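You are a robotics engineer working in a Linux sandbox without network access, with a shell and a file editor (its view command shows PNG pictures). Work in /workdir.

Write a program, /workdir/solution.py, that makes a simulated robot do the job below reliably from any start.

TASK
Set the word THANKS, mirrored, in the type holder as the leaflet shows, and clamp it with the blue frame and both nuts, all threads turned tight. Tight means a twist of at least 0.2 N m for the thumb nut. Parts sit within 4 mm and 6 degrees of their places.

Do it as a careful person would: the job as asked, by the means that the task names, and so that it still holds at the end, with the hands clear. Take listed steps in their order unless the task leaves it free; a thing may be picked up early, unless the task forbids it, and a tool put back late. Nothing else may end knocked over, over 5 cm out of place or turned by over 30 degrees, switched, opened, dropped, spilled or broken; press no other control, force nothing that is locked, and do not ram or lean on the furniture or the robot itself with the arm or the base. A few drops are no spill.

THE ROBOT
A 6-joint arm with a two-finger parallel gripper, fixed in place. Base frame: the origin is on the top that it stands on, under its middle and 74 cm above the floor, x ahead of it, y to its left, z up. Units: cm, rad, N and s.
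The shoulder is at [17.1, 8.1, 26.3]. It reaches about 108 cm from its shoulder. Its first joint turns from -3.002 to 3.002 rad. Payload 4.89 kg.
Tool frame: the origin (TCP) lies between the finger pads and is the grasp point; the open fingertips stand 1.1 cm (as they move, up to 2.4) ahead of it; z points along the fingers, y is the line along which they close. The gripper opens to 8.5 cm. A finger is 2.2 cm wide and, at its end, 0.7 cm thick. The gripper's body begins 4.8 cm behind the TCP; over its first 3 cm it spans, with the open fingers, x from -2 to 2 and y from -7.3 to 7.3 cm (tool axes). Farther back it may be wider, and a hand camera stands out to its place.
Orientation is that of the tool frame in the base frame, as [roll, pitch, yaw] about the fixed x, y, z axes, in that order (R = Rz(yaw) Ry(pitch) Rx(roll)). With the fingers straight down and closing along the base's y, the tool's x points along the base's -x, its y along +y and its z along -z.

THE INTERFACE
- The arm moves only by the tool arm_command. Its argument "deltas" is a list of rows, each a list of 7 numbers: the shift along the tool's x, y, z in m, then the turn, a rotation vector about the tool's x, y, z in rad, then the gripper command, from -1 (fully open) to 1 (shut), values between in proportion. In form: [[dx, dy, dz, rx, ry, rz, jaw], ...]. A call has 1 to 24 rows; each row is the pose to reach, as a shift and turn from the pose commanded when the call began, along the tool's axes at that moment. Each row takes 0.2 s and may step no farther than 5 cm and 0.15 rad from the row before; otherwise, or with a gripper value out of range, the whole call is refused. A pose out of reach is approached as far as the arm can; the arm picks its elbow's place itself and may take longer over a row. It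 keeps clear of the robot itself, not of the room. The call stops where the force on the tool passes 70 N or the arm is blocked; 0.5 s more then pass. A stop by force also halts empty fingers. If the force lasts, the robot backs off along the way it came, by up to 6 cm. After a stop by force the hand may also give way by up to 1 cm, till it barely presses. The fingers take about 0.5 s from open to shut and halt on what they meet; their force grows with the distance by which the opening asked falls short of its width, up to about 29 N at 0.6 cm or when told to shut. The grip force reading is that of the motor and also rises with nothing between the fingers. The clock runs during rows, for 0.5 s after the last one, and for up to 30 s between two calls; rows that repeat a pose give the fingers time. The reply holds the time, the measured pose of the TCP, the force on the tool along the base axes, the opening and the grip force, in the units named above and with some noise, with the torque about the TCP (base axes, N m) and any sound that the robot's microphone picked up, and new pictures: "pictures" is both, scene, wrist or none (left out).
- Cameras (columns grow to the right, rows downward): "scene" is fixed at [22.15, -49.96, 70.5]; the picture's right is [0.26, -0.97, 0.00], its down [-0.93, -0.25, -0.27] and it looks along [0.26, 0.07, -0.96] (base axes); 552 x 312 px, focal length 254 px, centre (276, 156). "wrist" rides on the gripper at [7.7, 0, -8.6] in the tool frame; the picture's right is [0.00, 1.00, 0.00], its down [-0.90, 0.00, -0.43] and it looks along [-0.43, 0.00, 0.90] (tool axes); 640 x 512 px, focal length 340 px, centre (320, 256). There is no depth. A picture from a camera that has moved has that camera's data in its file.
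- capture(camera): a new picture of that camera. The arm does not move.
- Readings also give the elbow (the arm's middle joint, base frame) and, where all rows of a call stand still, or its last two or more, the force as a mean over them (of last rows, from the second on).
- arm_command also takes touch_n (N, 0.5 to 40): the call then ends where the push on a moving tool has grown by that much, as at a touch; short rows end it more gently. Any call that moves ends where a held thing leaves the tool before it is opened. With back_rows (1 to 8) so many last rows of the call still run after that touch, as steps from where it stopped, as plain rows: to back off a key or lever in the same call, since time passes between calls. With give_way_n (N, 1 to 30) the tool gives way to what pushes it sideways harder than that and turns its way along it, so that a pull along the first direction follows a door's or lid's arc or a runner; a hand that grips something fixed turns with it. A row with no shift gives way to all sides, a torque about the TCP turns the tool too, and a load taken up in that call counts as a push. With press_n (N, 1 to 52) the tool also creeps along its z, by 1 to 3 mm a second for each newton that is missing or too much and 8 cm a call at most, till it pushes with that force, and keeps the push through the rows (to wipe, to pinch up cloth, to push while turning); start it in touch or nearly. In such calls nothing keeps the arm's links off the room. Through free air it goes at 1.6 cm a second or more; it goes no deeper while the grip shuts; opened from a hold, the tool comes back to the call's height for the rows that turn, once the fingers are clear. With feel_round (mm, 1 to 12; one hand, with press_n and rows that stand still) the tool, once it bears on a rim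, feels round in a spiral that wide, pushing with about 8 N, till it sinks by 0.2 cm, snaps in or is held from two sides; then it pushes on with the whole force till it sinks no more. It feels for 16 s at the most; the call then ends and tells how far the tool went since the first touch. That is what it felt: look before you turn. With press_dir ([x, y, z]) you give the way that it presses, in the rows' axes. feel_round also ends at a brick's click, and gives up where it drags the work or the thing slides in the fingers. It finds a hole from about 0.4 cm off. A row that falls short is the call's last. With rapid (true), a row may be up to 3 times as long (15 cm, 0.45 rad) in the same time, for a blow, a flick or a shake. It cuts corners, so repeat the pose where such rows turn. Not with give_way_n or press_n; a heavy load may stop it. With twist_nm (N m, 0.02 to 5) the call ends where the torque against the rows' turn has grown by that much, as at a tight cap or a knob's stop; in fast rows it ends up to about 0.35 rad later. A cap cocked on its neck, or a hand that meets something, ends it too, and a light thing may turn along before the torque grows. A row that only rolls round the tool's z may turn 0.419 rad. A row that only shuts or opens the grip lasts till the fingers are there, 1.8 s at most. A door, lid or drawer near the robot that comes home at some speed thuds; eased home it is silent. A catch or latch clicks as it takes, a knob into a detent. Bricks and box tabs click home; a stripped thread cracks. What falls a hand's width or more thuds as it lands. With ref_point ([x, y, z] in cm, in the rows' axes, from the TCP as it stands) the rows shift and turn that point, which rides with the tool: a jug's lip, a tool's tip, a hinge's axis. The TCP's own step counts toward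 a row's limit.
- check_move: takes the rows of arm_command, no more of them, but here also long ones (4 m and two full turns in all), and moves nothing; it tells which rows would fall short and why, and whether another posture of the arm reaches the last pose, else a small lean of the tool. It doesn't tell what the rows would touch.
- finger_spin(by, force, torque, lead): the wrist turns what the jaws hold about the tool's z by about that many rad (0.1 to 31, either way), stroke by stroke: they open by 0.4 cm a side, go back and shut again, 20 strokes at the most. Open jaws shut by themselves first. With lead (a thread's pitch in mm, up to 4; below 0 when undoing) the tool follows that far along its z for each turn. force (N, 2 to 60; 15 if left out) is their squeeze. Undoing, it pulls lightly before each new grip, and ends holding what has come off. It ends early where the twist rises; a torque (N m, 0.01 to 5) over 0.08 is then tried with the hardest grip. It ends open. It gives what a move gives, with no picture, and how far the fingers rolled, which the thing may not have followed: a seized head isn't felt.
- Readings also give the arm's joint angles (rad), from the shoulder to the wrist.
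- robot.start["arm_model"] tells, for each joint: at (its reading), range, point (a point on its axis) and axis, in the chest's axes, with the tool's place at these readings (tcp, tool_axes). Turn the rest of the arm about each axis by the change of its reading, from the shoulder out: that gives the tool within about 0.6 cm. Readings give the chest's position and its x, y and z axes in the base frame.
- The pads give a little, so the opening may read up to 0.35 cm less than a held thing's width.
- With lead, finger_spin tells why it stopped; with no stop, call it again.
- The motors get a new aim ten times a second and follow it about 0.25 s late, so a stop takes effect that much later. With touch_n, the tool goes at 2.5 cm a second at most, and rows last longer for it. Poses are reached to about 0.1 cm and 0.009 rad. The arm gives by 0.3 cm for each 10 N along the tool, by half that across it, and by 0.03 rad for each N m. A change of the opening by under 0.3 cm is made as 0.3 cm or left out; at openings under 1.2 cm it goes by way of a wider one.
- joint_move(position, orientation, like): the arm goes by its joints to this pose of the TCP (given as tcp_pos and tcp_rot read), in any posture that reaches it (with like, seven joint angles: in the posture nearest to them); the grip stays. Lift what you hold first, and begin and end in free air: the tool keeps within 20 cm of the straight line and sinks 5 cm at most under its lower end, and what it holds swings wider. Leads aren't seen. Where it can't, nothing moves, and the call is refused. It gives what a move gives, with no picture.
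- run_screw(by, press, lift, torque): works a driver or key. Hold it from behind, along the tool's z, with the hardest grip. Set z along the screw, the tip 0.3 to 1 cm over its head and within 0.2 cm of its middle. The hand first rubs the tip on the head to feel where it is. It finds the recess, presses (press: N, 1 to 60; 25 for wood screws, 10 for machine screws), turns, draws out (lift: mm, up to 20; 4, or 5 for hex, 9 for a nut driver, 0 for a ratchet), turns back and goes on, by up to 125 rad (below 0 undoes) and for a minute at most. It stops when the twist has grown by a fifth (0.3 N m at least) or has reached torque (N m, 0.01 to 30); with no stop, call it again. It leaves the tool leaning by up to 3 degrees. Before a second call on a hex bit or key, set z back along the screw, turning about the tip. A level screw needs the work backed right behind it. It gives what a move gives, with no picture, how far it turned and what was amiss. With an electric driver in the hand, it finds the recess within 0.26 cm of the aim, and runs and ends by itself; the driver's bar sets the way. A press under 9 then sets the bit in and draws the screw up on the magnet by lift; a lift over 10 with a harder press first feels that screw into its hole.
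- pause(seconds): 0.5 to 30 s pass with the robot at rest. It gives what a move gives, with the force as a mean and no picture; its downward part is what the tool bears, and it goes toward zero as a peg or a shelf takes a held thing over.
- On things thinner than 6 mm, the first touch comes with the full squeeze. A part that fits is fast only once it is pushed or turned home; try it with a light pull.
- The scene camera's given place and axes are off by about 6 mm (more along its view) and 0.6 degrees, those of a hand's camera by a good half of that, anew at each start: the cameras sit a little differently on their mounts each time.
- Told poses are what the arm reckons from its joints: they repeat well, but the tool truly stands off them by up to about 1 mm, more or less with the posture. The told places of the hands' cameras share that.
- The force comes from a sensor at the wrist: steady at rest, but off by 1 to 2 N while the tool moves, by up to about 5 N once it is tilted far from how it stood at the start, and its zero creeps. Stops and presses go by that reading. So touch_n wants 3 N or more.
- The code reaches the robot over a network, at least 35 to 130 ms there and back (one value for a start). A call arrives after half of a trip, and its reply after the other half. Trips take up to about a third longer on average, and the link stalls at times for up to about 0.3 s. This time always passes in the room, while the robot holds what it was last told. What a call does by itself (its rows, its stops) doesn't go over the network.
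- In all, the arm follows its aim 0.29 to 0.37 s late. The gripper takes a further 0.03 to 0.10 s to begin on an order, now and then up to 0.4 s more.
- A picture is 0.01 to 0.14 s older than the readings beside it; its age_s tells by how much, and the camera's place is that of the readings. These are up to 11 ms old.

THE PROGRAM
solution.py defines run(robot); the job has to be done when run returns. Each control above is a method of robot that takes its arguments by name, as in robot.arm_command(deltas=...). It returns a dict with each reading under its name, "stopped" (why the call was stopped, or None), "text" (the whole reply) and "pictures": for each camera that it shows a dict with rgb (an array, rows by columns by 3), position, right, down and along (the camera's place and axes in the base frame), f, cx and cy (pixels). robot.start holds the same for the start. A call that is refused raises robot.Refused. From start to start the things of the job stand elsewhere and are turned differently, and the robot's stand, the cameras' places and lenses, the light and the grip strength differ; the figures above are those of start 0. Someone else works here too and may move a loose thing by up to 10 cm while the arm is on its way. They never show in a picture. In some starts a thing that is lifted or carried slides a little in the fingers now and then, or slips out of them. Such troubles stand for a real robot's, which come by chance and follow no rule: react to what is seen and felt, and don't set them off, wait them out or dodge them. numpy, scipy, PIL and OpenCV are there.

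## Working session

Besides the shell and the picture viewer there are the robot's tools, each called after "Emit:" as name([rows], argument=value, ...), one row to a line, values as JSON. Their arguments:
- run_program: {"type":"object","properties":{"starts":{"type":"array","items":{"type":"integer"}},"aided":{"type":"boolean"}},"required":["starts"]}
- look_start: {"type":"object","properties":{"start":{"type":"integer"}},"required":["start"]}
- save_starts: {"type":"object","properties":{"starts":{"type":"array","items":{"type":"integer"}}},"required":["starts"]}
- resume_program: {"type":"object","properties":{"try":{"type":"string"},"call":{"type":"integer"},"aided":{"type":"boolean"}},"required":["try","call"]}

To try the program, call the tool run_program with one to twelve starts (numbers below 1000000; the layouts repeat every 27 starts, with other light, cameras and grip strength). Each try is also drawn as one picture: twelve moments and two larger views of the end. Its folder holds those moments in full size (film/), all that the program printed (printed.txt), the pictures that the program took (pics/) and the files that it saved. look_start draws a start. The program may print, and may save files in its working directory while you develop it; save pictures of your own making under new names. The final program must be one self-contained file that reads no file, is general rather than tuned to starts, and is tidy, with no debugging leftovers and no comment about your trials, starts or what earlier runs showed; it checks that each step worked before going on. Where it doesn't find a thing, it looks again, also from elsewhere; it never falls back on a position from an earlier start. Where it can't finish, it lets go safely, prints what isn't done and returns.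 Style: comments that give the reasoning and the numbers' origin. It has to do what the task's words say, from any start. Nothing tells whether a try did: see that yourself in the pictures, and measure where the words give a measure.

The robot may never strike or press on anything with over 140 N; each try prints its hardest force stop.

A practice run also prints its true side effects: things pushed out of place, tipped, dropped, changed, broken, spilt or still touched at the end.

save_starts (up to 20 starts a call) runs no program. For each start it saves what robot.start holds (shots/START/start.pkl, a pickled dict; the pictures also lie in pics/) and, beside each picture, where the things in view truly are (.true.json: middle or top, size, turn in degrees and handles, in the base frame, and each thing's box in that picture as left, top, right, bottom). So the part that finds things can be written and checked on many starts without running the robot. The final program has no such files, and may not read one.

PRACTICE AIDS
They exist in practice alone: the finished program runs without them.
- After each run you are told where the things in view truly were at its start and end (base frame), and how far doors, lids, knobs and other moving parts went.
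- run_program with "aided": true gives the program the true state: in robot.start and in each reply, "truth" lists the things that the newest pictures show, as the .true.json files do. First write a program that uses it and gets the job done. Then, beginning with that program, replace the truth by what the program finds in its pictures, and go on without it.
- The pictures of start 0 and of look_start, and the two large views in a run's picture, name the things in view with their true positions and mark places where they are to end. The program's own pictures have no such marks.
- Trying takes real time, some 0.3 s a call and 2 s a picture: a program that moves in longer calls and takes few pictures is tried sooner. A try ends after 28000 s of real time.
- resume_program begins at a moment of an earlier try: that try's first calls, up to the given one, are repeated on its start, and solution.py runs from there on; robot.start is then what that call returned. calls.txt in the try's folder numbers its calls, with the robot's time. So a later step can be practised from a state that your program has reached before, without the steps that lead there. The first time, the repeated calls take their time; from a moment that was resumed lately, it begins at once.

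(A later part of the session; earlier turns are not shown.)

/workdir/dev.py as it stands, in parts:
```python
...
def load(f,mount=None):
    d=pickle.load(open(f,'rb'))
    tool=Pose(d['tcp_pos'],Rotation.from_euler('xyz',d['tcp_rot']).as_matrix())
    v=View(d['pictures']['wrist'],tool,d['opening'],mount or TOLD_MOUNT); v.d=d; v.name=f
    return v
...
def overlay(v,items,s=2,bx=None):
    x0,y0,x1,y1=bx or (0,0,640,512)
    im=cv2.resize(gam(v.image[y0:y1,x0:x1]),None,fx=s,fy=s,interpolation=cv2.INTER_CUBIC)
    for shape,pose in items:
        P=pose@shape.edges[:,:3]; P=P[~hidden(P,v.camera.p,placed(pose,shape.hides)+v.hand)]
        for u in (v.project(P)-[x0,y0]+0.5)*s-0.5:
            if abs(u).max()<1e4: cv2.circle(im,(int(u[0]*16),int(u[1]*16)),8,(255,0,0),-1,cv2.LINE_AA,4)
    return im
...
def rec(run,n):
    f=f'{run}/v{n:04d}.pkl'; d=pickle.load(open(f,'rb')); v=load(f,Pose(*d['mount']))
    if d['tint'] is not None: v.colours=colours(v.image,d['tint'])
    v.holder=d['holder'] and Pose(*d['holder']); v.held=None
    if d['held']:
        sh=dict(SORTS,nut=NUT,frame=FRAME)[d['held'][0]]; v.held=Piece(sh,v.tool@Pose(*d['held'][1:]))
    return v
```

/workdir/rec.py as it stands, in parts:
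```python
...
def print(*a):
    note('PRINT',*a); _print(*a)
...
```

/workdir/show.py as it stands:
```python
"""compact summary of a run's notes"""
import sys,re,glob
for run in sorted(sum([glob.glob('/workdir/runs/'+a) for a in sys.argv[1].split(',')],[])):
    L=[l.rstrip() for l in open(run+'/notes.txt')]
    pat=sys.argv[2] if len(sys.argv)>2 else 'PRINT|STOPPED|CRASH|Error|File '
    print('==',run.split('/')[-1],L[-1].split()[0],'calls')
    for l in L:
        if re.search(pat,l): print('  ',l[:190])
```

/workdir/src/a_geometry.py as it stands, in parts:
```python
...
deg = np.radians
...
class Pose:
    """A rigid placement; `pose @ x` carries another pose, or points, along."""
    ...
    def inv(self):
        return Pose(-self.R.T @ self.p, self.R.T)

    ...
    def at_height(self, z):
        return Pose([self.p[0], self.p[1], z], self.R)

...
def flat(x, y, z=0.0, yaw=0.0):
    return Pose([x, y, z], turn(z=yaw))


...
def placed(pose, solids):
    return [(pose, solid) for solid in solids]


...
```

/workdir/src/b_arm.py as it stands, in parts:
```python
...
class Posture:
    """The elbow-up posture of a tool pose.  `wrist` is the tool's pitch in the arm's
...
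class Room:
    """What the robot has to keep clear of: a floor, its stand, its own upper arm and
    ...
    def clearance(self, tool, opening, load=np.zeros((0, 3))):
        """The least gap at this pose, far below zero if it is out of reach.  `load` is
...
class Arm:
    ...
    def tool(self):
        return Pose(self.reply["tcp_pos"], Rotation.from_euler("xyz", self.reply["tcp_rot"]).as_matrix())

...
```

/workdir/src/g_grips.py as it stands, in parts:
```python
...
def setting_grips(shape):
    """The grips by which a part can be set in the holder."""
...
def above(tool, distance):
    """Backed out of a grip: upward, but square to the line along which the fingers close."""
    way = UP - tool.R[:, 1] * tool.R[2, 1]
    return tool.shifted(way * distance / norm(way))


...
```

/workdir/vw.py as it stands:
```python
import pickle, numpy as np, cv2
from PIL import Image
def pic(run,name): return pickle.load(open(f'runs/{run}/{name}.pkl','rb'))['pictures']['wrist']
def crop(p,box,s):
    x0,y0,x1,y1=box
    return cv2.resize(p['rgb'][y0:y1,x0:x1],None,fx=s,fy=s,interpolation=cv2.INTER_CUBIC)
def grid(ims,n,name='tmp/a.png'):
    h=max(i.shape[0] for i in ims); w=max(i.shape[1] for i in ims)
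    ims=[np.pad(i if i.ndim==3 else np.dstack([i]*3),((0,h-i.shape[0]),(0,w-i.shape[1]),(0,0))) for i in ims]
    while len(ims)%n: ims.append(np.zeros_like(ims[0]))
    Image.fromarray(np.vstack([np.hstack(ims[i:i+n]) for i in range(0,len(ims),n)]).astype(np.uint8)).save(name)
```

Emit:
run_program(starts=[3])

```text
start 3: the program ran to its end; ended at 2 s after 3 calls; force stops 0; side effects: none; picture: runs/017_start3/film.png
truly, at the start (base frame, cm): type holder middle [22.5, -54.2, 1.6], turned -61.0 degrees; brass letter s middle [41.5, -70.1, 1.3], turned 143.0 degrees; brass letter k middle [42.4, -79.6, 1.3], turned -77.0 degrees; brass letter n middle [42.8, -85.9, 1.3], turned -85.0 degrees; brass letter a middle [39.5, -65.4, 1.3], turned -67.0 degrees; brass letter h middle [11.1, -89.2, 1.3], turned -73.0 degrees; brass letter t middle [11.1, -84.5, 1.3], turned 91.0 degrees; steel spacer middle [26.2, -93.3, 1.1], turned -5.0 degrees; clamp frame middle [28.5, -31.6, 1.5], turned -162.0 degrees; thumb nut middle [25.1, -11.8, 0.7], turned 28.0 degrees; thumb nut middle [41.2, -43.8, 0.7], turned -131.0 degrees; leaflet middle [-3.4, -65.4, 13.3], turned 93.0 degrees; brass letter l middle [19.1, -80.5, 2.1], turned 90.0 degrees
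truly, at the end (base frame, cm): type holder middle [22.5, -54.2, 1.6], turned -61.0 degrees; brass letter s middle [41.5, -70.1, 1.3], turned 143.0 degrees; brass letter k middle [42.4, -79.6, 1.3], turned -77.0 degrees; brass letter n middle [42.8, -85.9, 1.3], turned -85.0 degrees; brass letter a middle [39.5, -65.4, 1.3], turned -67.0 degrees; brass letter h middle [11.1, -89.2, 1.3], turned -73.0 degrees; brass letter t middle [11.1, -84.5, 1.3], turned 91.0 degrees; steel spacer middle [26.2, -93.3, 1.1], turned -5.0 degrees; clamp frame middle [28.5, -31.6, 1.5], turned -162.0 degrees; thumb nut middle [25.1, -11.8, 0.7], turned 28.0 degrees; thumb nut middle [41.2, -43.8, 0.7], turned -131.0 degrees; leaflet middle [-3.4, -65.4, 13.3], turned 93.0 degrees
up t: 1.3; tcp_pos: [-19.79, -75.1, 27.52]; tcp_rot: [-3.14, -0.002, -3.142]; force: [-0.2, 0.0, -0.1]; moment: [0.01, -0.04, -0.02]; opening: 8.53; gripper_force: 0.0; joint angles: [-2.072, 0.763, 0.0, 0.942, 1.709, 1.571, -2.07]; elbow: [-7.51, -26.1, 56.99]; out of reach, approached as far as the arm can: row 3 (row 3: the arm would meet the robot's body; short by 2.7 cm and 0.0 rad); joints allow a turn about the tool's z of: [5.061, -0.873]; chest position: [0.02, -0.01, 26.3]; chest axes: [[1.0, 0.0, 0.0], [0.0, 1.0, 0.0], [0.0, 0.0, 1.0]]
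would fall short: row 1, 2, 3, 4, 5, 6, 7, 8, 9, 10, 11, 12, 13, 14, 15, 16, 17, 18, 19, 20, 21, 22, 23, 24 (row 1: the arm would meet the robot's body; short by 1.8 cm and 0.122 rad; another posture of the arm reaches the last pose)
go t: 2.3; tcp_pos: [-19.79, -75.1, 27.49]; tcp_rot: [-3.14, -0.002, -3.142]; force: [-0.2, -0.4, -0.4]; moment: [0.05, -0.04, -0.02]; opening: 8.53; gripper_force: 0.0; joint angles: [-2.072, 0.763, 0.0, 0.942, 1.707, 1.571, -2.07]; elbow: [-7.51, -26.1, 56.99]; out of reach, approached as far as the arm can: row 1 (row 1: the arm would meet the robot's body; short by 1.8 cm and 0.122 rad); joints allow a turn about the tool's z of: [5.061, -0.873]; chest position: [0.02, -0.01, 26.3]; chest axes: [[1.0, 0.0, 0.0], [0.0, 1.0, 0.0], [0.0, 0.0, 1.0]]
['stopped', 'text', 't', 'tcp_pos', 'tcp_rot', 'force', 'moment', 'opening', 'gripper_force', 'joint angles', 'elbow', 'out of reach, approached as far as the arm can', "joints allow a turn about the tool's z of", 'chest position', 'chest axes', 'pictures']
```

```bash
cd /workdir && python3 - <<'EOF'
import pickle,numpy as np
from PIL import Image
np.set_printoptions(precision=2,suppress=True,linewidth=200)
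for i in range(40):
    s=pickle.load(open(f'shots/{i}/start.pkl','rb')); p=s['pictures']['scene']
    print(i,np.array(p['position']),np.array(p['along']),end=' | ' if i%2==0 else '\n')
ims=[]
for i in (3,17,21,26):
    s=pickle.load(open(f'shots/{i}/start.pkl','rb'))
    a=Image.fromarray(s['pictures']['scene']['rgb']).resize((736,416)); b=Image.fromarray(s['pictures']['wrist']['rgb']).resize((520,416))
    ims.append(np.hstack([np.array(a),np.array(b)]))
Image.fromarray(np.vstack(ims[:3])).save('tmp/a.png')
print(list(s.keys()))
EOF
```

```text
0 [ 22.15 -49.96  70.5 ] [ 0.26  0.07 -0.96] | 1 [  5.4  -49.93  54.64] [ 0.68  0.13 -0.72]
2 [ 39.8  -64.97  54.51] [-0.34  0.05 -0.94] | 3 [ 39.71 -50.09  54.56] [-0.49 -0.15 -0.86]
4 [  5.02 -64.91  54.49] [ 0.02  0.16 -0.99] | 5 [ 21.89 -64.89  70.5 ] [-0.19  0.19 -0.96]
6 [  5.26 -49.97  70.54] [ 0.44  0.05 -0.9 ] | 7 [  5.41 -65.04  54.65] [ 0.7  -0.08 -0.71]
8 [39.65 49.63 54.78] [-0.6  -0.64 -0.48] | 9 [  5.34 -64.96  70.59] [ 0.59  0.07 -0.8 ]
10 [  5.44 -50.01  54.67] [ 0.74 -0.   -0.67] | 11 [  5.19 -64.88  70.53] [ 0.32  0.22 -0.92]
12 [  5.29 -64.78  54.6 ] [ 0.5   0.37 -0.78] | 13 [  5.24 -64.8   70.57] [ 0.41  0.35 -0.84]
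14 [  5.36 -49.83  54.64] [ 0.61  0.3  -0.74] | 15 [ 39.75 -50.03  54.54] [-0.42 -0.05 -0.91]
16 [39.57 49.67 70.84] [-0.73 -0.57 -0.38] | 17 [ 21.95 -64.88  70.49] [-0.08  0.21 -0.97]
18 [ 21.94 -64.88  54.49] [-0.09  0.21 -0.97] | 19 [ 39.68 -64.97  54.58] [-0.56  0.04 -0.83]
20 [ 39.97 -50.19  70.51] [-0.05 -0.33 -0.94] | 21 [ 21.85 -49.95  70.5 ] [-0.26  0.08 -0.96]
22 [  5.38 -64.83  54.66] [ 0.66  0.3  -0.69] | 23 [ 39.71 -65.04  70.56] [-0.51 -0.06 -0.86]
24 [ 39.82 -49.95  70.51] [-0.3   0.08 -0.95] | 25 [  5.34 -49.85  54.61] [ 0.58  0.24 -0.78]
26 [ 21.86 -64.87  70.51] [-0.24  0.22 -0.95] | 27 [ 39.78 -65.04  54.53] [-0.37 -0.08 -0.92]
28 [39.88 49.44 54.98] [-0.2  -0.97 -0.15] | 29 [  5.12 -64.81  70.52] [ 0.21  0.33 -0.92]
30 [  5.15 -65.    70.5 ] [ 0.25 -0.02 -0.97] | 31 [  5.27 -49.92  70.55] [ 0.46  0.13 -0.88]
32 [  5.39 -50.01  54.62] [ 0.66 -0.01 -0.75] | 33 [ 39.9  -50.06  70.49] [-0.17 -0.11 -0.98]
34 [ 39.78 -49.97  70.52] [-0.37  0.04 -0.93] | 35 [  5.35 -50.07  54.6 ] [ 0.59 -0.12 -0.79]
36 [  5.37 -65.03  54.61] [ 0.62 -0.06 -0.78] | 37 [ 39.83 -50.03  70.51] [-0.28 -0.06 -0.96]
38 [  5.36 -50.02  54.61] [ 0.62 -0.02 -0.79] | 39 [  5.22 -65.05  54.52] [ 0.37 -0.08 -0.92]
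['stopped', 'text', 't', 'tcp_pos', 'tcp_rot', 'force', 'moment', 'opening', 'gripper_force', 'joint angles', 'elbow', 'chest position', 'chest axes', 'pictures', 'arm_model']
```

View /workdir/tmp/a.png

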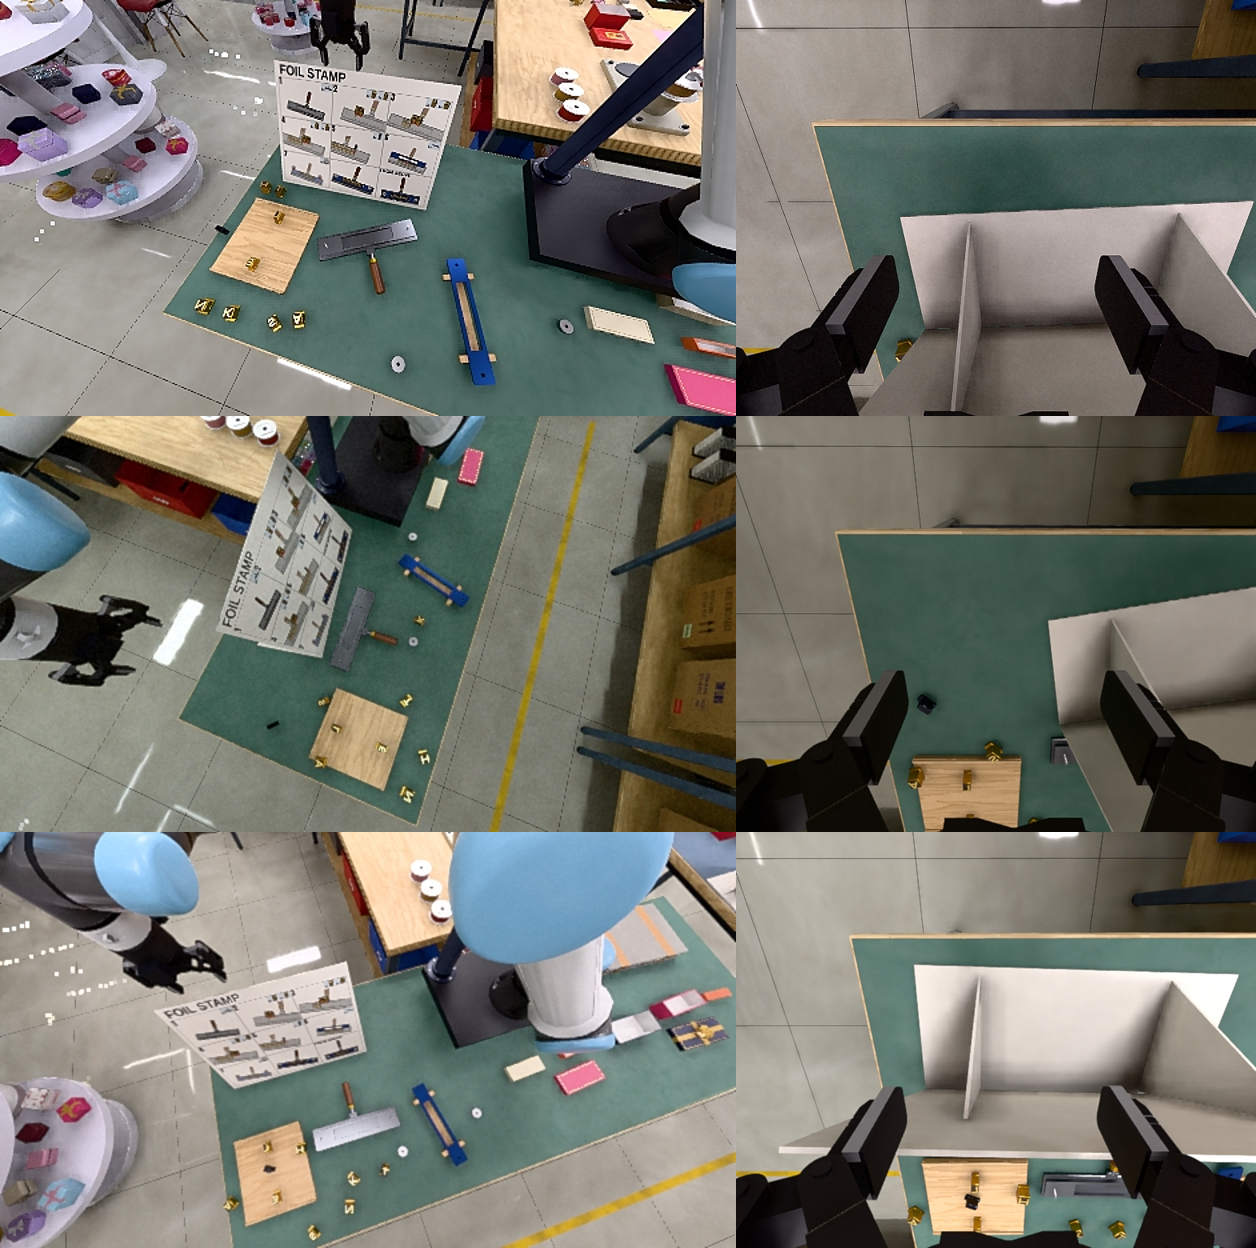

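```bash
cd /workdir && python3 - <<'EOF'
import pickle,numpy as np
np.set_printoptions(precision=2,suppress=True,linewidth=200)
def ray(i,u,v):
    p=pickle.load(open(f'shots/{i}/start.pkl','rb'))['pictures']['scene']
    u/=736/552; v/=736/552
    return np.array(p['position']),np.array(p['along'])+np.array(p['right'])*(u-p['cx'])/p['f']+np.array(p['down'])*(v-p['cy'])/p['f']
for i,u,v in ((3,550,174),(17,329,481-416),(21,441,976-832)):
    o,d=ray(i,u,v); print(i,o+d*(10.5-o[2])/d[2])
o,d=ray(3,690,25)
for z in (40,50,55,60): print(o+d*(z-o[2])/d[2])
EOF
python3 show.py '016_start0' 'PRINT|STOP|gripped|hover|plan|examined|calibr|find' | cut -c1-170 | tail -48
```

```text
3 [ -7.96 -16.61  10.5 ]
17 [ -9.57 -16.21  10.5 ]
21 [ -6.35 -17.25  10.5 ]
[-12.05 -16.37  40.  ]
[ 23.5  -39.53  50.  ]
[ 41.27 -51.11  55.  ]
[ 59.05 -62.69  60.  ]
   116 plan K@(45.0,-65.2,-0.00 y54 t0) m0.84 slant 0 2.2 3.9000000000000004 None
   119 hover K 0.95 0.84 [0.02 0.01 -0.00 0.00 -0.00 -0.04]
   126 gripped False 2.2 2.2
   149 plan N@(30.7,-72.2,0.80 y-7 t0) m0.81 slant 0 2.2 3.9000000000000004 None
   152 hover N 0.94 0.83 [0.01 -0.03 -0.00 -0.00 0.00 -0.07]
   159 gripped False 2.2 2.2
   180 plan A@(46.2,-89.2,-0.00 y59 t0) m0.86 slant 23 2.0 3.7 (44.8,-30.4,0.00 y45 t0)
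   183 hover A 0.98 0.91 [0.01 -0.00 0.00 -0.00 -0.00 -0.58]
   190 gripped False 2.0 2.0
   197 plan A@(44.8,-30.4,0.00 y45 t0) m1.00 slant 0 2.2 3.9000000000000004 None
   200 hover A 0.96 0.78 [0.06 -0.03 -0.00 0.00 -0.00 -0.07]
   207 gripped False 2.2 2.2
   228 plan H@(22.5,-67.4,-0.00 y108 t0) m0.85 slant 0 2.2 3.9000000000000004 None
   231 hover H 0.93 0.88 [-0.00 -0.01 -0.00 0.00 0.00 0.28]
   238 gripped False 2.2 2.2
   259 plan T@(25.1,-76.3,0.80 y27 t0) m0.79 slant 0 2.2 3.9000000000000004 None
   262 hover T 0.97 0.76 [-0.03 0.01 -0.00 0.00 -0.00 0.18]
   269 gripped False 2.2 2.2
   299 examined dark 0.91 spacer@(15.1,-66.7,-0.00 y70 t0) m0.75
   306 examined grey 0.42 nut@(10.6,-69.5,0.80 y-0 t0) m0.24
   306 plan spacer@(15.1,-66.7,-0.00 y70 t0) m0.75 slant 0 2.2 3.9000000000000004 None
   309 hover spacer 0.82 0.82 [-0.00 -0.01 -0.00 -0.00 0.00 0.51]
   316 gripped False 0.0 2.2
   318 PRINT Trying again: the spacer could not be gripped.
   332 examined dark 0.61 spacer@(17.3,-72.2,0.00 y67 t0) m0.74
   332 plan spacer@(17.3,-72.2,0.00 y67 t0) m0.74 slant 0 2.2 3.9000000000000004 None
   336 hover spacer 0.75 0.75 [0.05 0.02 -0.00 -0.00 0.00 1.34]
   343 gripped False 2.2 2.2
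   371 PRINT Trying again: the frame lies where the fingers cannot get at it.
   378 examined blue 1.0 frame@(29.3,-36.4,1.20 y170 t0) m0.91
   378 PRINT Trying again: the frame lies where the fingers cannot get at it.
   384 examined blue 1.0 frame@(29.3,-36.4,1.20 y170 t0) m0.91
   384 PRINT Trying again: the frame lies where the fingers cannot get at it.
   390 examined blue 1.0 frame@(29.3,-36.4,1.24 y170 t0) m0.91
   390 PRINT Trying again: the frame lies where the fingers cannot get at it.
   396 examined blue 1.0 frame@(29.3,-36.4,1.19 y170 t0) m0.92
   396 PRINT Trying again: the frame lies where the fingers cannot get at it.
   402 examined blue 1.0 frame@(29.3,-36.4,1.17 y170 t0) m0.91
   402 PRINT Trying again: the frame lies where the fingers cannot get at it.
   408 examined blue 1.0 frame@(29.3,-36.4,1.16 y170 t0) m0.92
   408 PRINT Trying again: the frame lies where the fingers cannot get at it.
   414 examined blue 1.0 frame@(29.3,-36.4,1.20 y170 t0) m0.93
   414 PRINT Trying again: the frame lies where the fingers cannot get at it.
   420 examined blue 1.0 frame@(29.3,-36.4,1.18 y170 t0) m0.92
   420 PRINT Trying again: the frame lies where the fingers cannot get at it.
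   426 examined blue 1.0 frame@(29.3,-36.4,1.19 y170 t0) m0.91
   426 PRINT Trying again: the frame lies where the fingers cannot get at it.
   426 PRINT Stopped, because the frame lies where the fingers cannot get at it.  Not done: laying the frame on, screwing on the nut by the S, screwing on the nut by the 
```

```bash
cd /workdir && python3 show.py '016_start1' 'PRINT|spin|twist|nut ' | cut -c1-170 | tail -32;  python3 show.py '016_start4' '.' | grep -v 'STOPPED' | cut -c1-150 | sed -n '12,70p'
```

```text
   400 hover nut 0.95 0.95 [-0.03 0.01 -0.00 0.00 -0.00 0.00]
   411 held nut 0.93 [0.06 0.01 -0.03 0.26 -0.93 0.40]
   417 held nut 0.89 [-0.01 0.01 -0.11 0.11 -0.18 0.00]
   424 spin [27.29 -71.49 5.09] xes: [[1.0, 0.0, 0.0], [0.0, 1.0, 0.0], [0.0, 0.0, 1.0]]; fingers rolled: 18.151; strokes: 7
   425 spin [27.27 -71.48 4.89] xes: [[1.0, 0.0, 0.0], [0.0, 1.0, 0.0], [0.0, 0.0, 1.0]]; fingers rolled: 15.708; strokes: 6
   426 STOPPED the twist at the wrist rose to the torque asked for [27.29, -71.46, 4.78] 3.85
   426 spin [27.29 -71.46 4.78] gers rolled: 4.904; strokes: 4; stopped: the twist at the wrist rose to the torque asked for
   427 STEP screwing on the nut by the spacer 867.7
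   436 hover nut 0.93 0.93 [0.01 0.03 -0.00 0.00 -0.00 -0.00]
   447 held nut 0.9 [-0.07 0.00 0.01 -0.21 0.40 0.40]
   453 held nut 0.92 [-0.10 0.01 -0.03 0.04 0.61 -0.00]
   460 spin [28.16 -50.65 5.11] xes: [[1.0, 0.0, 0.0], [0.0, 1.0, 0.0], [0.0, 0.0, 1.0]]; fingers rolled: 18.151; strokes: 7
   461 spin [28.10 -50.62 4.78] xes: [[1.0, 0.0, 0.0], [0.0, 1.0, 0.0], [0.0, 0.0, 1.0]]; fingers rolled: 15.708; strokes: 6
   462 STOPPED the twist at the wrist rose to the torque asked for [28.1, -50.59, 4.74] 3.95
   462 spin [28.10 -50.59 4.74] gers rolled: 2.286; strokes: 3; stopped: the twist at the wrist rose to the torque asked for
   463 STEP tightening the nut by the S 1072.1
   466 nut 0.98 [0.00 0.01 -0.07 -0.00 0.00 -0.00]
   487 twist [0.16 0.15 0.18 0.16 0.15 0.10 0.03 0.18 0.23 0.22 0.17 0.11 0.02 0.09] 20.3
   489 STOPPED the twist at the wrist rose to the torque asked for [27.3, -71.43, 4.68] 3.85
   489 spin [27.30 -71.43 4.68] ingers rolled: 0.0; strokes: 2; stopped: the twist at the wrist rose to the torque asked for
   490 PRINT Trying again: a nut is not yet tight on the frame.
   493 nut 0.97 [-0.01 0.01 -0.09 -0.00 -0.00 -0.00]
   514 twist [0.14 0.11 0.03 0.18 0.24 0.19 0.16 0.11 0.07 0.15 0.26 0.21 0.16 0.10] 19.8
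   516 STEP tightening the nut by the spacer 1150.2
   518 nut 0.96 [0.00 0.01 -0.01 -0.00 0.00 0.00]
   539 twist [0.11 0.13 0.18 0.17 0.18 0.17 0.14 0.07 0.09 0.15 0.17 0.20 0.21 0.22] 19.5
   541 STOPPED the twist at the wrist rose to the torque asked for [28.08, -50.63, 4.72] 3.85
   541 spin [28.08 -50.63 4.72] ingers rolled: 0.0; strokes: 2; stopped: the twist at the wrist rose to the torque asked for
   542 PRINT Trying again: a nut is not yet tight on the frame.
   545 nut 0.97 [-0.01 0.01 -0.02 -0.00 -0.00 -0.00]
   566 twist [0.14 0.08 0.02 0.18 0.24 0.25 0.26 0.16 0.12 0.09 0.03 0.24 0.19 0.15] 19.8
   568 PRINT THANKS is set and clamped, and both nuts are tight.
   40 examined brass 0.6 L@(24.5,-77.4,0.80 y90 t0) m0.71
   44 examined brass 0.65 T@(31.2,-79.0,0.80 y52 t0) m0.77
   48 examined brass 0.71 E@(37.3,-77.6,0.80 y91 t0) m0.77
   52 examined brass 0.65 S@(47.5,-84.9,-0.00 y-165 t0) m0.79
   57 examined brass 0.8 K@(5.1,-80.9,-0.00 y71 t0) m0.80
   57 STEP setting the S 126.1
   57 plan S@(47.5,-84.9,-0.00 y-165 t0) m0.79 slant 8 1.6 3.3 (27.6,-58.8,0.00 y180 t0)
   60 hover S 0.97 0.87 [0.01 -0.05 -0.00 -0.00 0.00 0.33]
   67 gripped False 1.58 1.6
   72 put down [-0.06 -0.03 0.20 -0.23 0.23 0.02]
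   74 plan S@(27.6,-58.8,0.00 y180 t0) m1.00 slant 0 2.2 3.9000000000000004 None
   77 hover S 0.97 0.79 [0.02 -0.01 -0.00 -0.00 0.00 0.38]
   84 gripped False 2.2 2.2
   87 PRINT Trying again: the S slipped out of the fingers.
   98 examined brass 0.51 S@(28.0,-59.3,-0.00 y4 t0) m0.77
   98 plan S@(28.0,-59.3,-0.00 y4 t0) m0.77 slant 0 2.2 3.9000000000000004 None
   101 hover S 0.97 0.82 [0.03 -0.04 -0.00 -0.00 0.00 1.23]
   108 gripped False 0.0 2.2
   110 PRINT Trying again: the S could not be gripped.
   121 examined brass 0.39 S@(19.8,-57.8,-0.00 y8 t0) m0.76
   121 plan S@(19.8,-57.8,-0.00 y8 t0) m0.76 slant 0 2.2 3.9000000000000004 None
   124 hover S 0.96 0.86 [0.01 -0.02 -0.00 -0.00 -0.00 -0.16]
   131 gripped False 2.2 2.2
   135 held S 0.95 [0.01 0.01 -0.15 0.25 -0.99 0.01]
   135 holder 0.77 [0.05 -0.02 0.07]
   141 held S 0.96 [-0.06 -0.02 -0.19 -0.32 -0.21 -0.02]
   141 holder 0.73 [-0.00 -0.00 -0.13]
   147 lowered [0.05 0.06 -0.11] [-0.5, 0.2, 1.0]
   149 closed up [-0.16 0.05 -0.06] [-1.3, 0.9, -0.3]
   152 holder 0.68 [0.02 0.01 0.10]
   152 left S 0.96 [0.13 0.02 -0.00 -0.00 0.00 -0.41]
   152 STEP setting the K 283.3
   152 plan K@(5.1,-80.9,-0.00 y71 t0) m0.80 slant 15 1.9 3.5999999999999996 (27.6,-58.8,0.00 y0 t0)
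   155 hover K 0.94 0.76 [-0.02 0.04 -0.00 -0.00 0.00 0.37]
   162 gripped False 1.91 1.9
   167 put down [0.01 0.07 0.00 0.17 -0.00 -0.02]
   169 plan K@(27.6,-58.8,0.00 y0 t0) m1.00 slant 0 2.2 3.9000000000000004 None
   172 hover K 0.95 0.81 [-0.01 0.08 -0.00 -0.00 -0.00 0.26]
   179 gripped False 2.2 2.2
   183 held K 0.98 [-0.16 0.01 -0.25 -0.24 -1.07 -0.02]
   183 holder 0.76 [-0.03 0.00 -0.08]
   185 held K 0.96 [-0.20 0.05 -0.32 0.59 -1.35 -0.10]
   185 holder 0.74 [0.43 -0.01 -0.07]
   187 held K 0.97 [-0.20 0.04 -0.31 0.31 -1.26 -0.12]
   187 holder 0.71 [0.13 0.03 -0.05]
   193 held K 0.94 [-0.20 0.07 -0.33 0.88 -1.62 0.01]
   193 holder 0.66 [-0.03 0.00 0.18]
   198 lowered [0.02 0.02 -0.34] [-0.6, 0.5, 1.1]
   199 closed up [-0.34 -0.03 -0.05] [-0.9, 0.9, 0.1]
   202 holder 0.7 [-0.51 -0.02 0.08]
   202 left K 0.18 [0.01 0.10 0.00 -0.00 0.00 -0.87]
   202 PRINT Trying again: the K does not sit in its place.
   218 examined brass 0.1 brass@(35.3,-57.5,-0.63 y-5 t29) m0.67
   222 examined brass 0.05 brass@(35.2,-59.4,4.77 y175 t156) m0.48
   226 examined brass 0.37 brass@(14.9,-72.7,1.03 y106 t86) m0.30
   235 examined brass 0.33 brass@(55.6,-19.9,2.08 y-176 t74) m0.59
   249 find leaflet 0.98 [0.6]
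   249 find holder 0.9 [0.85]
   249 find board 0.96 [0.73, 0.62]
```

```bash
cd /workdir && python3 show.py '016_start4' '.' | grep -v 'STOPPED' | cut -c1-150 | sed -n '71,400p' | grep -v 'hover\|gripped\|plan' | head -120
```

```text
   257 examined brass 0.05 brass@(35.1,-60.6,1.48 y-5 t173) m0.67
   271 find leaflet 0.98 [0.65]
   271 find holder 0.91 [0.85]
   271 find board 0.97 [0.7, 0.68]
   275 examined brass 0.06 K@(39.6,-50.4,0.80 y176 t0) m0.75
   290 held K 0.97 [-0.11 0.01 -0.24 0.08 -0.64 0.26]
   290 holder 0.68 [0.09 0.00 0.11]
   292 held K 0.97 [-0.13 0.02 -0.27 0.15 -0.72 0.19]
   292 holder 0.77 [-0.00 0.00 -0.10]
   298 held K 0.92 [-0.10 0.04 -0.25 0.49 -1.21 0.17]
   298 holder 0.84 [0.01 0.00 0.02]
   304 lowered [-0.01 -0.03 -0.14] [-0.7, 0.5, 0.0]
   306 closed up [-0.19 0.01 -0.03] [-1.6, 0.4, -0.5]
   309 holder 0.77 [-0.02 -0.01 0.04]
   309 left K 0.93 [0.14 -0.01 -0.00 -0.00 0.00 -0.17]
   309 STEP setting the N 600.6
   325 put down [-0.01 0.05 -0.00 0.35 0.34 0.09]
   341 held N 0.88 [-0.12 -0.00 -0.14 -0.20 0.23 0.29]
   341 holder 0.77 [-0.05 0.01 0.01]
   347 held N 0.82 [-0.22 0.03 -0.22 0.56 0.85 0.30]
   347 holder 0.67 [0.00 -0.00 0.00]
   353 lowered [0.06 -0.02 -0.12] [-0.8, 0.3, 0.0]
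   355 closed up [-0.09 -0.04 -0.03] [-1.3, 0.6, -1.1]
   358 holder 0.75 [0.03 -0.02 0.05]
   358 left N 0.9 [0.08 -0.05 -0.00 -0.00 -0.00 -0.10]
   358 STEP setting the A 681.6
   372 held A 0.9 [-0.12 -0.01 -0.07 -0.16 -0.07 -0.29]
   372 holder 0.77 [-0.08 0.04 -0.08]
   378 held A 0.87 [-0.18 -0.04 -0.12 -0.88 0.33 -0.54]
   378 holder 0.71 [0.01 -0.03 0.03]
   384 lowered [0.02 -0.02 -0.11] [-0.7, 0.6, 0.4]
   386 closed up [-0.05 0.03 -0.04] [-1.6, 1.0, -0.4]
   389 holder 0.72 [0.15 -0.00 0.08]
   389 left A 0.95 [-0.05 0.03 -0.00 -0.00 0.00 -0.27]
   389 STEP setting the H 723.4
   403 held H 0.82 [-0.05 0.00 -0.13 -0.02 0.60 -0.17]
   403 holder 0.83 [-0.16 0.02 -0.05]
   409 held H 0.88 [-0.06 0.02 -0.20 0.35 -0.12 0.19]
   409 holder 0.88 [0.01 0.01 -0.06]
   415 lowered [-0.03 -0.02 -0.10] [-0.6, 0.5, 0.6]
   417 closed up [-0.04 0.04 -0.06] [-0.9, 0.6, -0.8]
   420 holder 0.81 [-0.01 -0.02 0.02]
   420 left H 0.93 [0.10 0.04 -0.00 0.00 0.00 -0.39]
   420 STEP setting the T 768.7
   434 held T 0.89 [-0.04 -0.00 -0.29 -0.22 -0.38 0.20]
   434 holder 0.82 [-0.01 -0.01 0.10]
   436 held T 0.89 [-0.05 0.02 -0.32 0.11 -0.62 0.27]
   436 holder 0.83 [0.01 0.01 0.00]
   442 held T 0.9 [-0.06 0.01 -0.36 -0.05 -1.31 0.43]
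   442 holder 0.78 [-0.01 0.01 -0.07]
   448 lowered [-0.03 0.02 -0.10] [-0.8, 0.5, 0.0]
   450 closed up [0.03 0.02 -0.03] [-1.4, 0.9, -0.1]
   453 holder 0.77 [0.03 -0.02 -0.00]
   453 left T 0.96 [0.05 0.03 -0.00 0.00 0.00 0.02]
   453 STEP setting the spacer 817.2
   460 examined dark 0.74 spacer@(18.3,-93.0,-0.00 y115 t0) m0.75
   476 put down [-0.00 -0.11 0.20 -0.11 0.22 -0.23]
   491 spacer [-0.65 -0.47]
   494 holder 0.82 [0.06 0.02 -0.04]
   500 holder 0.89 [-0.01 -0.01 0.07]
   506 closed up [-0.02 -0.01 0.03] [-0.7, 1.1, -0.6]
   512 lowered [0.05 0.01 0.54] [-0.1, 1.2, -0.2]
   515 holder 0.78 [0.03 -0.01 0.03]
   521 closed up [-0.06 0.05 -0.01] [-1.1, 0.9, -0.4]
   527 lowered [-0.03 0.01 0.54] [0.0, 1.5, 0.4]
   530 holder 0.82 [0.01 -0.00 -0.02]
   536 closed up [-0.06 -0.06 -0.01] [-0.6, 0.9, -0.8]
   542 lowered [0.02 -0.02 -0.02] [0.1, 0.7, 0.2]
   545 holder 0.76 [-0.04 -0.00 0.05]
   545 left spacer 0.6 [0.10 0.02 0.00 -0.00 -0.00 -0.52]
   545 STEP laying the frame on 960.5
   559 held frame 0.83 [-0.05 0.00 -0.09 0.02 -0.15 0.03]
   559 holder 0.87 [0.00 0.03 -0.19]
   565 held frame 0.87 [-0.06 0.00 -0.10 -0.66 -0.16 0.03]
   565 holder 0.76 [-0.01 -0.03 0.16]
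   575 lowered [-0.03 0.06 0.01] [0.6, 0.6, 0.2]
   578 holder 0.7 [0.13 0.04 -0.20]
   578 left frame 0.87 [-0.13 -0.00 -0.00 0.00 -0.00 -0.14]
   578 STEP screwing on the nut by the S 1011.7
   583 examined grey 1.03 nut@(43.4,-25.5,-0.00 y-0 t0) m0.83
   597 held nut 0.88 [-0.11 0.01 -0.22 0.16 -0.05 -0.00]
   597 holder 0.73 [-0.00 0.01 0.20]
   599 held nut 0.9 [-0.17 0.01 -0.28 -0.01 0.68 -0.00]
   599 holder 0.77 [-0.00 -0.01 -0.05]
   605 held nut 0.88 [-0.18 0.01 -0.29 0.11 0.83 -0.00]
   605 holder 0.73 [-0.00 0.02 0.06]
   611 lowered [-0.03 0.00 0.27] [0.2, 0.9, 0.7]
   614 held nut 0.87 [-0.18 0.02 -0.29 0.15 0.99 -0.00]
   614 holder 0.73 [-0.00 -0.02 0.04]
   620 lowered [0.02 -0.01 0.27] [-0.1, 0.9, 0.1]
   623 held nut 0.87 [-0.18 0.01 -0.29 0.06 0.96 -0.00]
   623 holder 0.76 [-0.00 -0.01 -0.05]
   629 lowered [0.02 0.01 0.28] [0.0, 1.0, 0.3]
   632 held nut 0.87 [-0.18 0.01 -0.29 -0.04 0.95 0.00]
   632 holder 0.72 [0.00 0.01 -0.05]
   638 lowered [0.01 0.00 0.27] [-0.7, 1.4, 0.5]
   640 PRINT Trying again: the nut did not go on its stud.
   644 put down [0.05 0.01 -0.20 -0.21 0.29 0.32]
   660 held nut 0.87 [-0.12 0.01 -0.21 -0.08 0.04 0.09]
   660 holder 0.7 [0.00 -0.01 0.18]
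   662 held nut 0.87 [-0.17 0.01 -0.27 -0.02 0.43 -0.00]
   662 holder 0.71 [0.00 -0.00 -0.13]
   668 held nut 0.85 [-0.19 0.02 -0.27 0.18 0.95 -0.00]
   668 holder 0.66 [0.00 0.00 -0.02]
   674 lowered [0.03 0.03 0.27] [0.0, 0.3, 0.2]
   677 held nut 0.85 [-0.19 0.01 -0.28 -0.02 0.55 0.00]
   677 holder 0.73 [-0.00 0.02 0.05]
   683 lowered [-0.05 -0.01 0.26] [-0.6, 0.8, 0.3]
   686 held nut 0.83 [-0.20 0.01 -0.28 0.09 0.97 -0.00]
   686 holder 0.73 [0.00 -0.01 -0.05]
   692 lowered [0.03 0.10 0.32] [-1.0, 0.7, -0.2]
   695 held nut 0.83 [-0.19 0.02 -0.27 0.17 0.96 -0.00]
   695 holder 0.74 [0.00 0.02 0.08]
   701 lowered [-0.01 0.01 0.28] [-0.2, 0.4, -0.1]
   703 PRINT Trying again: the nut did not go on its stud.
   707 put down [0.04 -0.00 -0.19 -0.03 0.00 -0.21]
   723 held nut 0.88 [-0.11 0.01 -0.20 0.01 -0.72 -0.09]
   723 holder 0.75 [0.00 -0.02 0.07]
   725 held nut 0.88 [-0.19 0.01 -0.26 0.13 0.41 -0.00]
   725 holder 0.77 [0.00 -0.02 -0.19]
```

```bash
cd /workdir && sed -n 30,80p dev.py; python3 - <<'EOF'
exec(open('/workdir/dev.py').read())
ims=[]
for n in (183,185,187,202):
    v=rec('016_start4',n)
    it=[(HOLDER,v.holder)]
    ims.append(overlay(v,it,1))
Image.fromarray(np.vstack([np.hstack(ims[:2]),np.hstack(ims[2:])])).save('tmp/a.png')
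EOF
```

```text
def tpose(t):
    n=t['name']; p=flat(*t['centre'][:2],t['foot_top_z'][0],deg(t['yaw']))
    if n=='type holder': return p@Pose([0,-5.25,0])
    if n=='type board': return p@flat(0,0,0,np.pi/2)
    if n=='leaflet': return p@Pose([0,-9.65,0])
    return p
RUNS=[f'runs/008_start{s}' for s in (2,5,9,10,11,13,14,18,22,23,26)]
def mount_of(run): return Pose(*pickle.load(open(run+'/mount.pk','rb')))
def closeups(run):
    m=mount_of(run); tt=table_tint([load(f) for f in sorted(glob.glob(run+'/v*_s?.pkl'))]); out={}
    for f in sorted(glob.glob(run+'/v*_p*.pkl')):
        tag=f.split('_p')[-1][:-5]; v=load(f,m); v.colours=colours(v.image,tt); out.setdefault(tag,[]).append(v)
    for tag,V in out.items():
        t=[t for t in V[-1].d['truth'] if t['name'].split()[-1]==tag]
        if t: yield tag,V,min(t,key=lambda t:norm(np.array(t['centre'])-V[-1].tool.p))
def rec(run,n):
    f=f'{run}/v{n:04d}.pkl'; d=pickle.load(open(f,'rb')); v=load(f,Pose(*d['mount']))
    if d['tint'] is not None: v.colours=colours(v.image,d['tint'])
    v.holder=d['holder'] and Pose(*d['holder']); v.held=None
    if d['held']:
        sh=dict(SORTS,nut=NUT,frame=FRAME)[d['held'][0]]; v.held=Piece(sh,v.tool@Pose(*d['held'][1:]))
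    return vTraceback (most recent call last):
  File "<stdin>", line 4, in <module>
  File "<string>", line 46, in rec
FileNotFoundError: [Errno 2] No such file or directory: '016_start4/v0183.pkl'
```

```bash
cd /workdir && sed -i "s|def rec(run,n):|def rec(run,n):\n    run=run if run.startswith('runs/') else 'runs/'+run|" dev.py && python3 - <<'EOF'
exec(open('/workdir/dev.py').read())
ims=[]
for n in (183,185,202,605):
    v=rec('016_start4',n)
    it=[(HOLDER,v.holder)]
    print(v.tool.p, v.tool.yaw, Posture(v.tool).wrist, (v.holder.inv()@v.tool).p)
    ims.append(overlay(v,it,1))
Image.fromarray(np.vstack([np.hstack(ims[:2]),np.hstack(ims[2:])])).save('tmp/a.png')
EOF
python3 show.py '016_start4' 'calib'; python3 show.py '016_start[01]' 'calib'
```

```text
[ 39.15 -50.4    7.59] 3.044 [-7.24020387e-03  2.05911723e-04 -1.11531338e+00] [-3.08061621e+00  5.34154603e-03  7.59360971e+00]
[ 38.92 -50.33   7.94] 3.044 [-7.24083751e-03  1.82273647e-04 -1.11857802e+00] [-2.81420364 -0.04693525  7.94363013]
[ 39.19 -50.38   7.6 ] 3.046 [ 0.00542547  0.00291057 -1.11543704] [-3.62843132 -0.04405282  7.60395838]
[ 46.36 -51.08   6.58] 3.049 [-0.00475295  0.00294743 -1.01571264] [-10.367279    -0.04843772   6.5819761 ]
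== 016_start4 1209 calls
   24 calibrated [0.36 0.27 0.31 -0.13 -0.03 -0.13] [0.86 0.84 0.78 0.87] (36.1,-50.1,-0.00 y174 t0)
== 016_start0 426 calls
   24 calibrated [-0.13 0.05 0.32 -0.01 0.09 -0.30] [0.84 0.88 0.84 0.88] (26.8,-58.6,-0.00 y2 t0)
== 016_start1 568 calls
   24 calibrated [-0.02 0.08 -0.34 -0.29 0.07 0.12] [0.79 0.92 0.85 0.90] (27.7,-61.1,-0.00 y87 t0)
```

View /workdir/tmp/a.png

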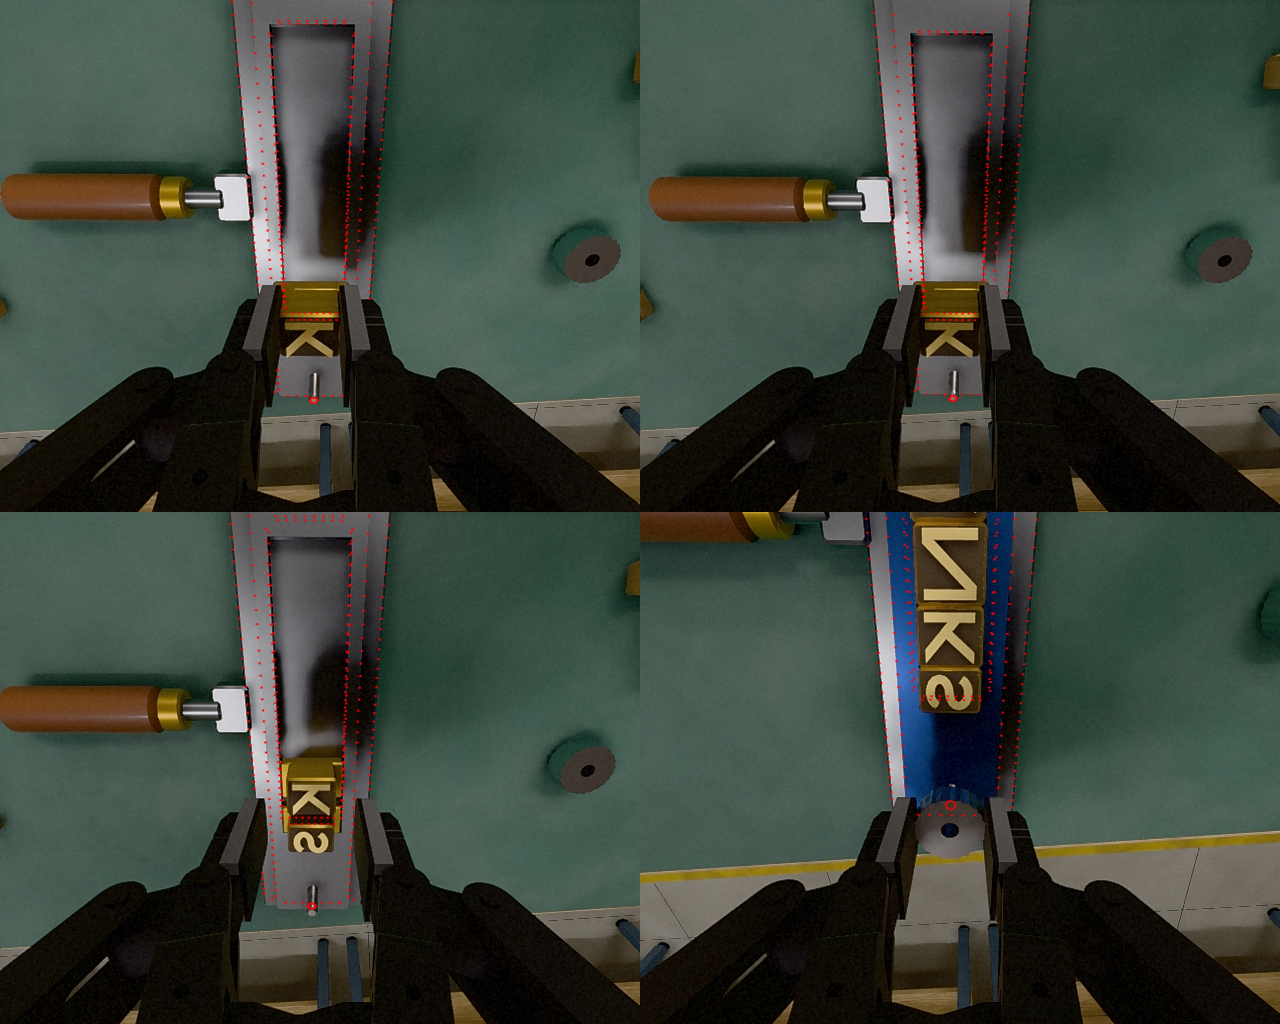

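```bash
cd /workdir && for r in runs/016_start*; do echo $r; ls -l --time-style=full-iso $r | awk '{print $7,$9}' | sort | sed -n '2p;$p'; done; python3 - <<'EOF'
exec(open('/workdir/dev.py').read())
np.set_printoptions(precision=2,suppress=True,linewidth=200)
fr=flat(29.3,-36.4,1.2,deg(170)); h=flat(26.8,-58.6,0,deg(2))
room=Room(placed(h,HOLDER.solids)+placed(fr.at_height(0),REST_SOLIDS))
for g in setting_grips(FRAME):
    for yaw in FRAME.turns:
        t=fr@flat(0,0,0,yaw)@g.pose
        s=h@Pose([0,0,FRAME_SEAT])@g.pose
        print(g.pose.p,yaw,'roll',Posture(t).wrist[2].round(2),[round(room.clearance(above(t,d),5.7),2) for d in (0,5)],'seat roll',Posture(s).wrist[2].round(2),Room([]).clearance(s,4))
EOF
python3 show.py 016_start0 'examined|survey'
```

```text
runs/016_start0
00:00:00.000000000 calls.txt
16:52:04.515125135 film
runs/016_start1
00:00:00.000000000 calls.txt
16:56:58.439135878 film
runs/016_start3
00:00:00.000000000 calls.txt
16:45:37.071110974 notes.txt
runs/016_start4
00:00:00.000000000 calls.txt
16:59:59.703142503 film
[2.4 0.  2.3] 0.0 roll -1.2 [np.float64(1.53), np.float64(5.66)] seat roll 1.7 1.5
[2.4 0.  2.3] 3.141592653589793 roll 2.05 [np.float64(1.53), np.float64(5.66)] seat roll 1.7 1.5
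[-2.4  0.   2.3] 0.0 roll 2.05 [np.float64(1.53), np.float64(5.66)] seat roll -1.52 1.5
[-2.4  0.   2.3] 3.141592653589793 roll -1.2 [np.float64(1.53), np.float64(5.66)] seat roll -1.52 1.5
[2.4  0.   2.45] 0.0 roll -1.2 [np.float64(1.68), np.float64(5.8)] seat roll 1.7 1.6500000000000004
[2.4  0.   2.45] 3.141592653589793 roll 2.05 [np.float64(1.68), np.float64(5.8)] seat roll 1.7 1.6500000000000004
[-2.4   0.    2.45] 0.0 roll 2.05 [np.float64(1.68), np.float64(5.8)] seat roll -1.52 1.6500000000000004
[-2.4   0.    2.45] 3.141592653589793 roll -1.2 [np.float64(1.68), np.float64(5.8)] seat roll -1.52 1.6500000000000004
[0.  0.  2.3] 0.0 roll -1.14 [np.float64(1.53), np.float64(5.66)] seat roll 1.66 1.5
[0.  0.  2.3] 3.141592653589793 roll 2.0 [np.float64(1.53), np.float64(5.66)] seat roll 1.66 1.5
[-0.   0.   2.3] 0.0 roll 2.0 [np.float64(1.53), np.float64(5.66)] seat roll -1.48 1.5
[-0.   0.   2.3] 3.141592653589793 roll -1.14 [np.float64(1.53), np.float64(5.66)] seat roll -1.48 1.5
[0.   0.   2.45] 0.0 roll -1.14 [np.float64(1.68), np.float64(5.8)] seat roll 1.66 1.6500000000000004
[0.   0.   2.45] 3.141592653589793 roll 2.0 [np.float64(1.68), np.float64(5.8)] seat roll 1.66 1.6500000000000004
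[-0.    0.    2.45] 0.0 roll 2.0 [np.float64(1.68), np.float64(5.8)] seat roll -1.48 1.6500000000000004
[-0.    0.    2.45] 3.141592653589793 roll -1.14 [np.float64(1.68), np.float64(5.8)] seat roll -1.48 1.6500000000000004
[-2.4  0.   2.3] 0.0 roll -1.09 [np.float64(1.53), np.float64(5.66)] seat roll 1.62 1.5
[-2.4  0.   2.3] 3.141592653589793 roll 1.94 [np.float64(1.53), np.float64(5.66)] seat roll 1.62 1.5
[2.4 0.  2.3] 0.0 roll 1.94 [np.float64(1.53), np.float64(5.66)] seat roll -1.44 1.5
[2.4 0.  2.3] 3.141592653589793 roll -1.09 [np.float64(1.53), np.float64(5.66)] seat roll -1.44 1.5
[-2.4   0.    2.45] 0.0 roll -1.09 [np.float64(1.68), np.float64(5.8)] seat roll 1.62 1.6500000000000004
[-2.4   0.    2.45] 3.141592653589793 roll 1.94 [np.float64(1.68), np.float64(5.8)] seat roll 1.62 1.6500000000000004
[2.4  0.   2.45] 0.0 roll 1.94 [np.float64(1.68), np.float64(5.8)] seat roll -1.44 1.6500000000000004
[2.4  0.   2.45] 3.141592653589793 roll -1.09 [np.float64(1.68), np.float64(5.8)] seat roll -1.44 1.6500000000000004
== 016_start0 426 calls
   16 survey (27.0,-58.7,0.00 y2 t0) (29.5,-36.4,1.20 y169 t0) (9.4,-57.1,-0.00 y96 t0) (29.6,-81.6,0.00 y90 t0)
   28 examined brass 0.5 H@(22.5,-67.4,-0.00 y108 t0) m0.85
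   32 examined brass 0.58 N@(30.7,-72.2,0.80 y-7 t0) m0.81
   36 examined brass 0.66 T@(25.1,-76.3,0.80 y27 t0) m0.79
   40 examined brass 0.63 L@(24.1,-80.5,0.80 y90 t0) m0.74
   44 examined brass 0.71 E@(36.9,-80.5,0.80 y90 t0) m0.81
   48 examined brass 0.71 S@(36.6,-87.8,0.80 y-57 t0) m0.83
   52 examined brass 0.67 A@(46.2,-89.2,-0.00 y59 t0) m0.86
   56 examined brass 0.49 K@(45.0,-65.2,-0.00 y54 t0) m0.84
   66 examined brass 0.66 brass@(26.1,13.0,1.98 y-174 t170) m0.64
   299 examined dark 0.91 spacer@(15.1,-66.7,-0.00 y70 t0) m0.75
   306 examined grey 0.42 nut@(10.6,-69.5,0.80 y-0 t0) m0.24
   332 examined dark 0.61 spacer@(17.3,-72.2,0.00 y67 t0) m0.74
   378 examined blue 1.0 frame@(29.3,-36.4,1.20 y170 t0) m0.91
   384 examined blue 1.0 frame@(29.3,-36.4,1.20 y170 t0) m0.91
   390 examined blue 1.0 frame@(29.3,-36.4,1.24 y170 t0) m0.91
   396 examined blue 1.0 frame@(29.3,-36.4,1.19 y170 t0) m0.92
   402 examined blue 1.0 frame@(29.3,-36.4,1.17 y170 t0) m0.91
   408 examined blue 1.0 frame@(29.3,-36.4,1.16 y170 t0) m0.92
   414 examined blue 1.0 frame@(29.3,-36.4,1.20 y170 t0) m0.93
   420 examined blue 1.0 frame@(29.3,-36.4,1.18 y170 t0) m0.92
   426 examined blue 1.0 frame@(29.3,-36.4,1.19 y170 t0) m0.91
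```

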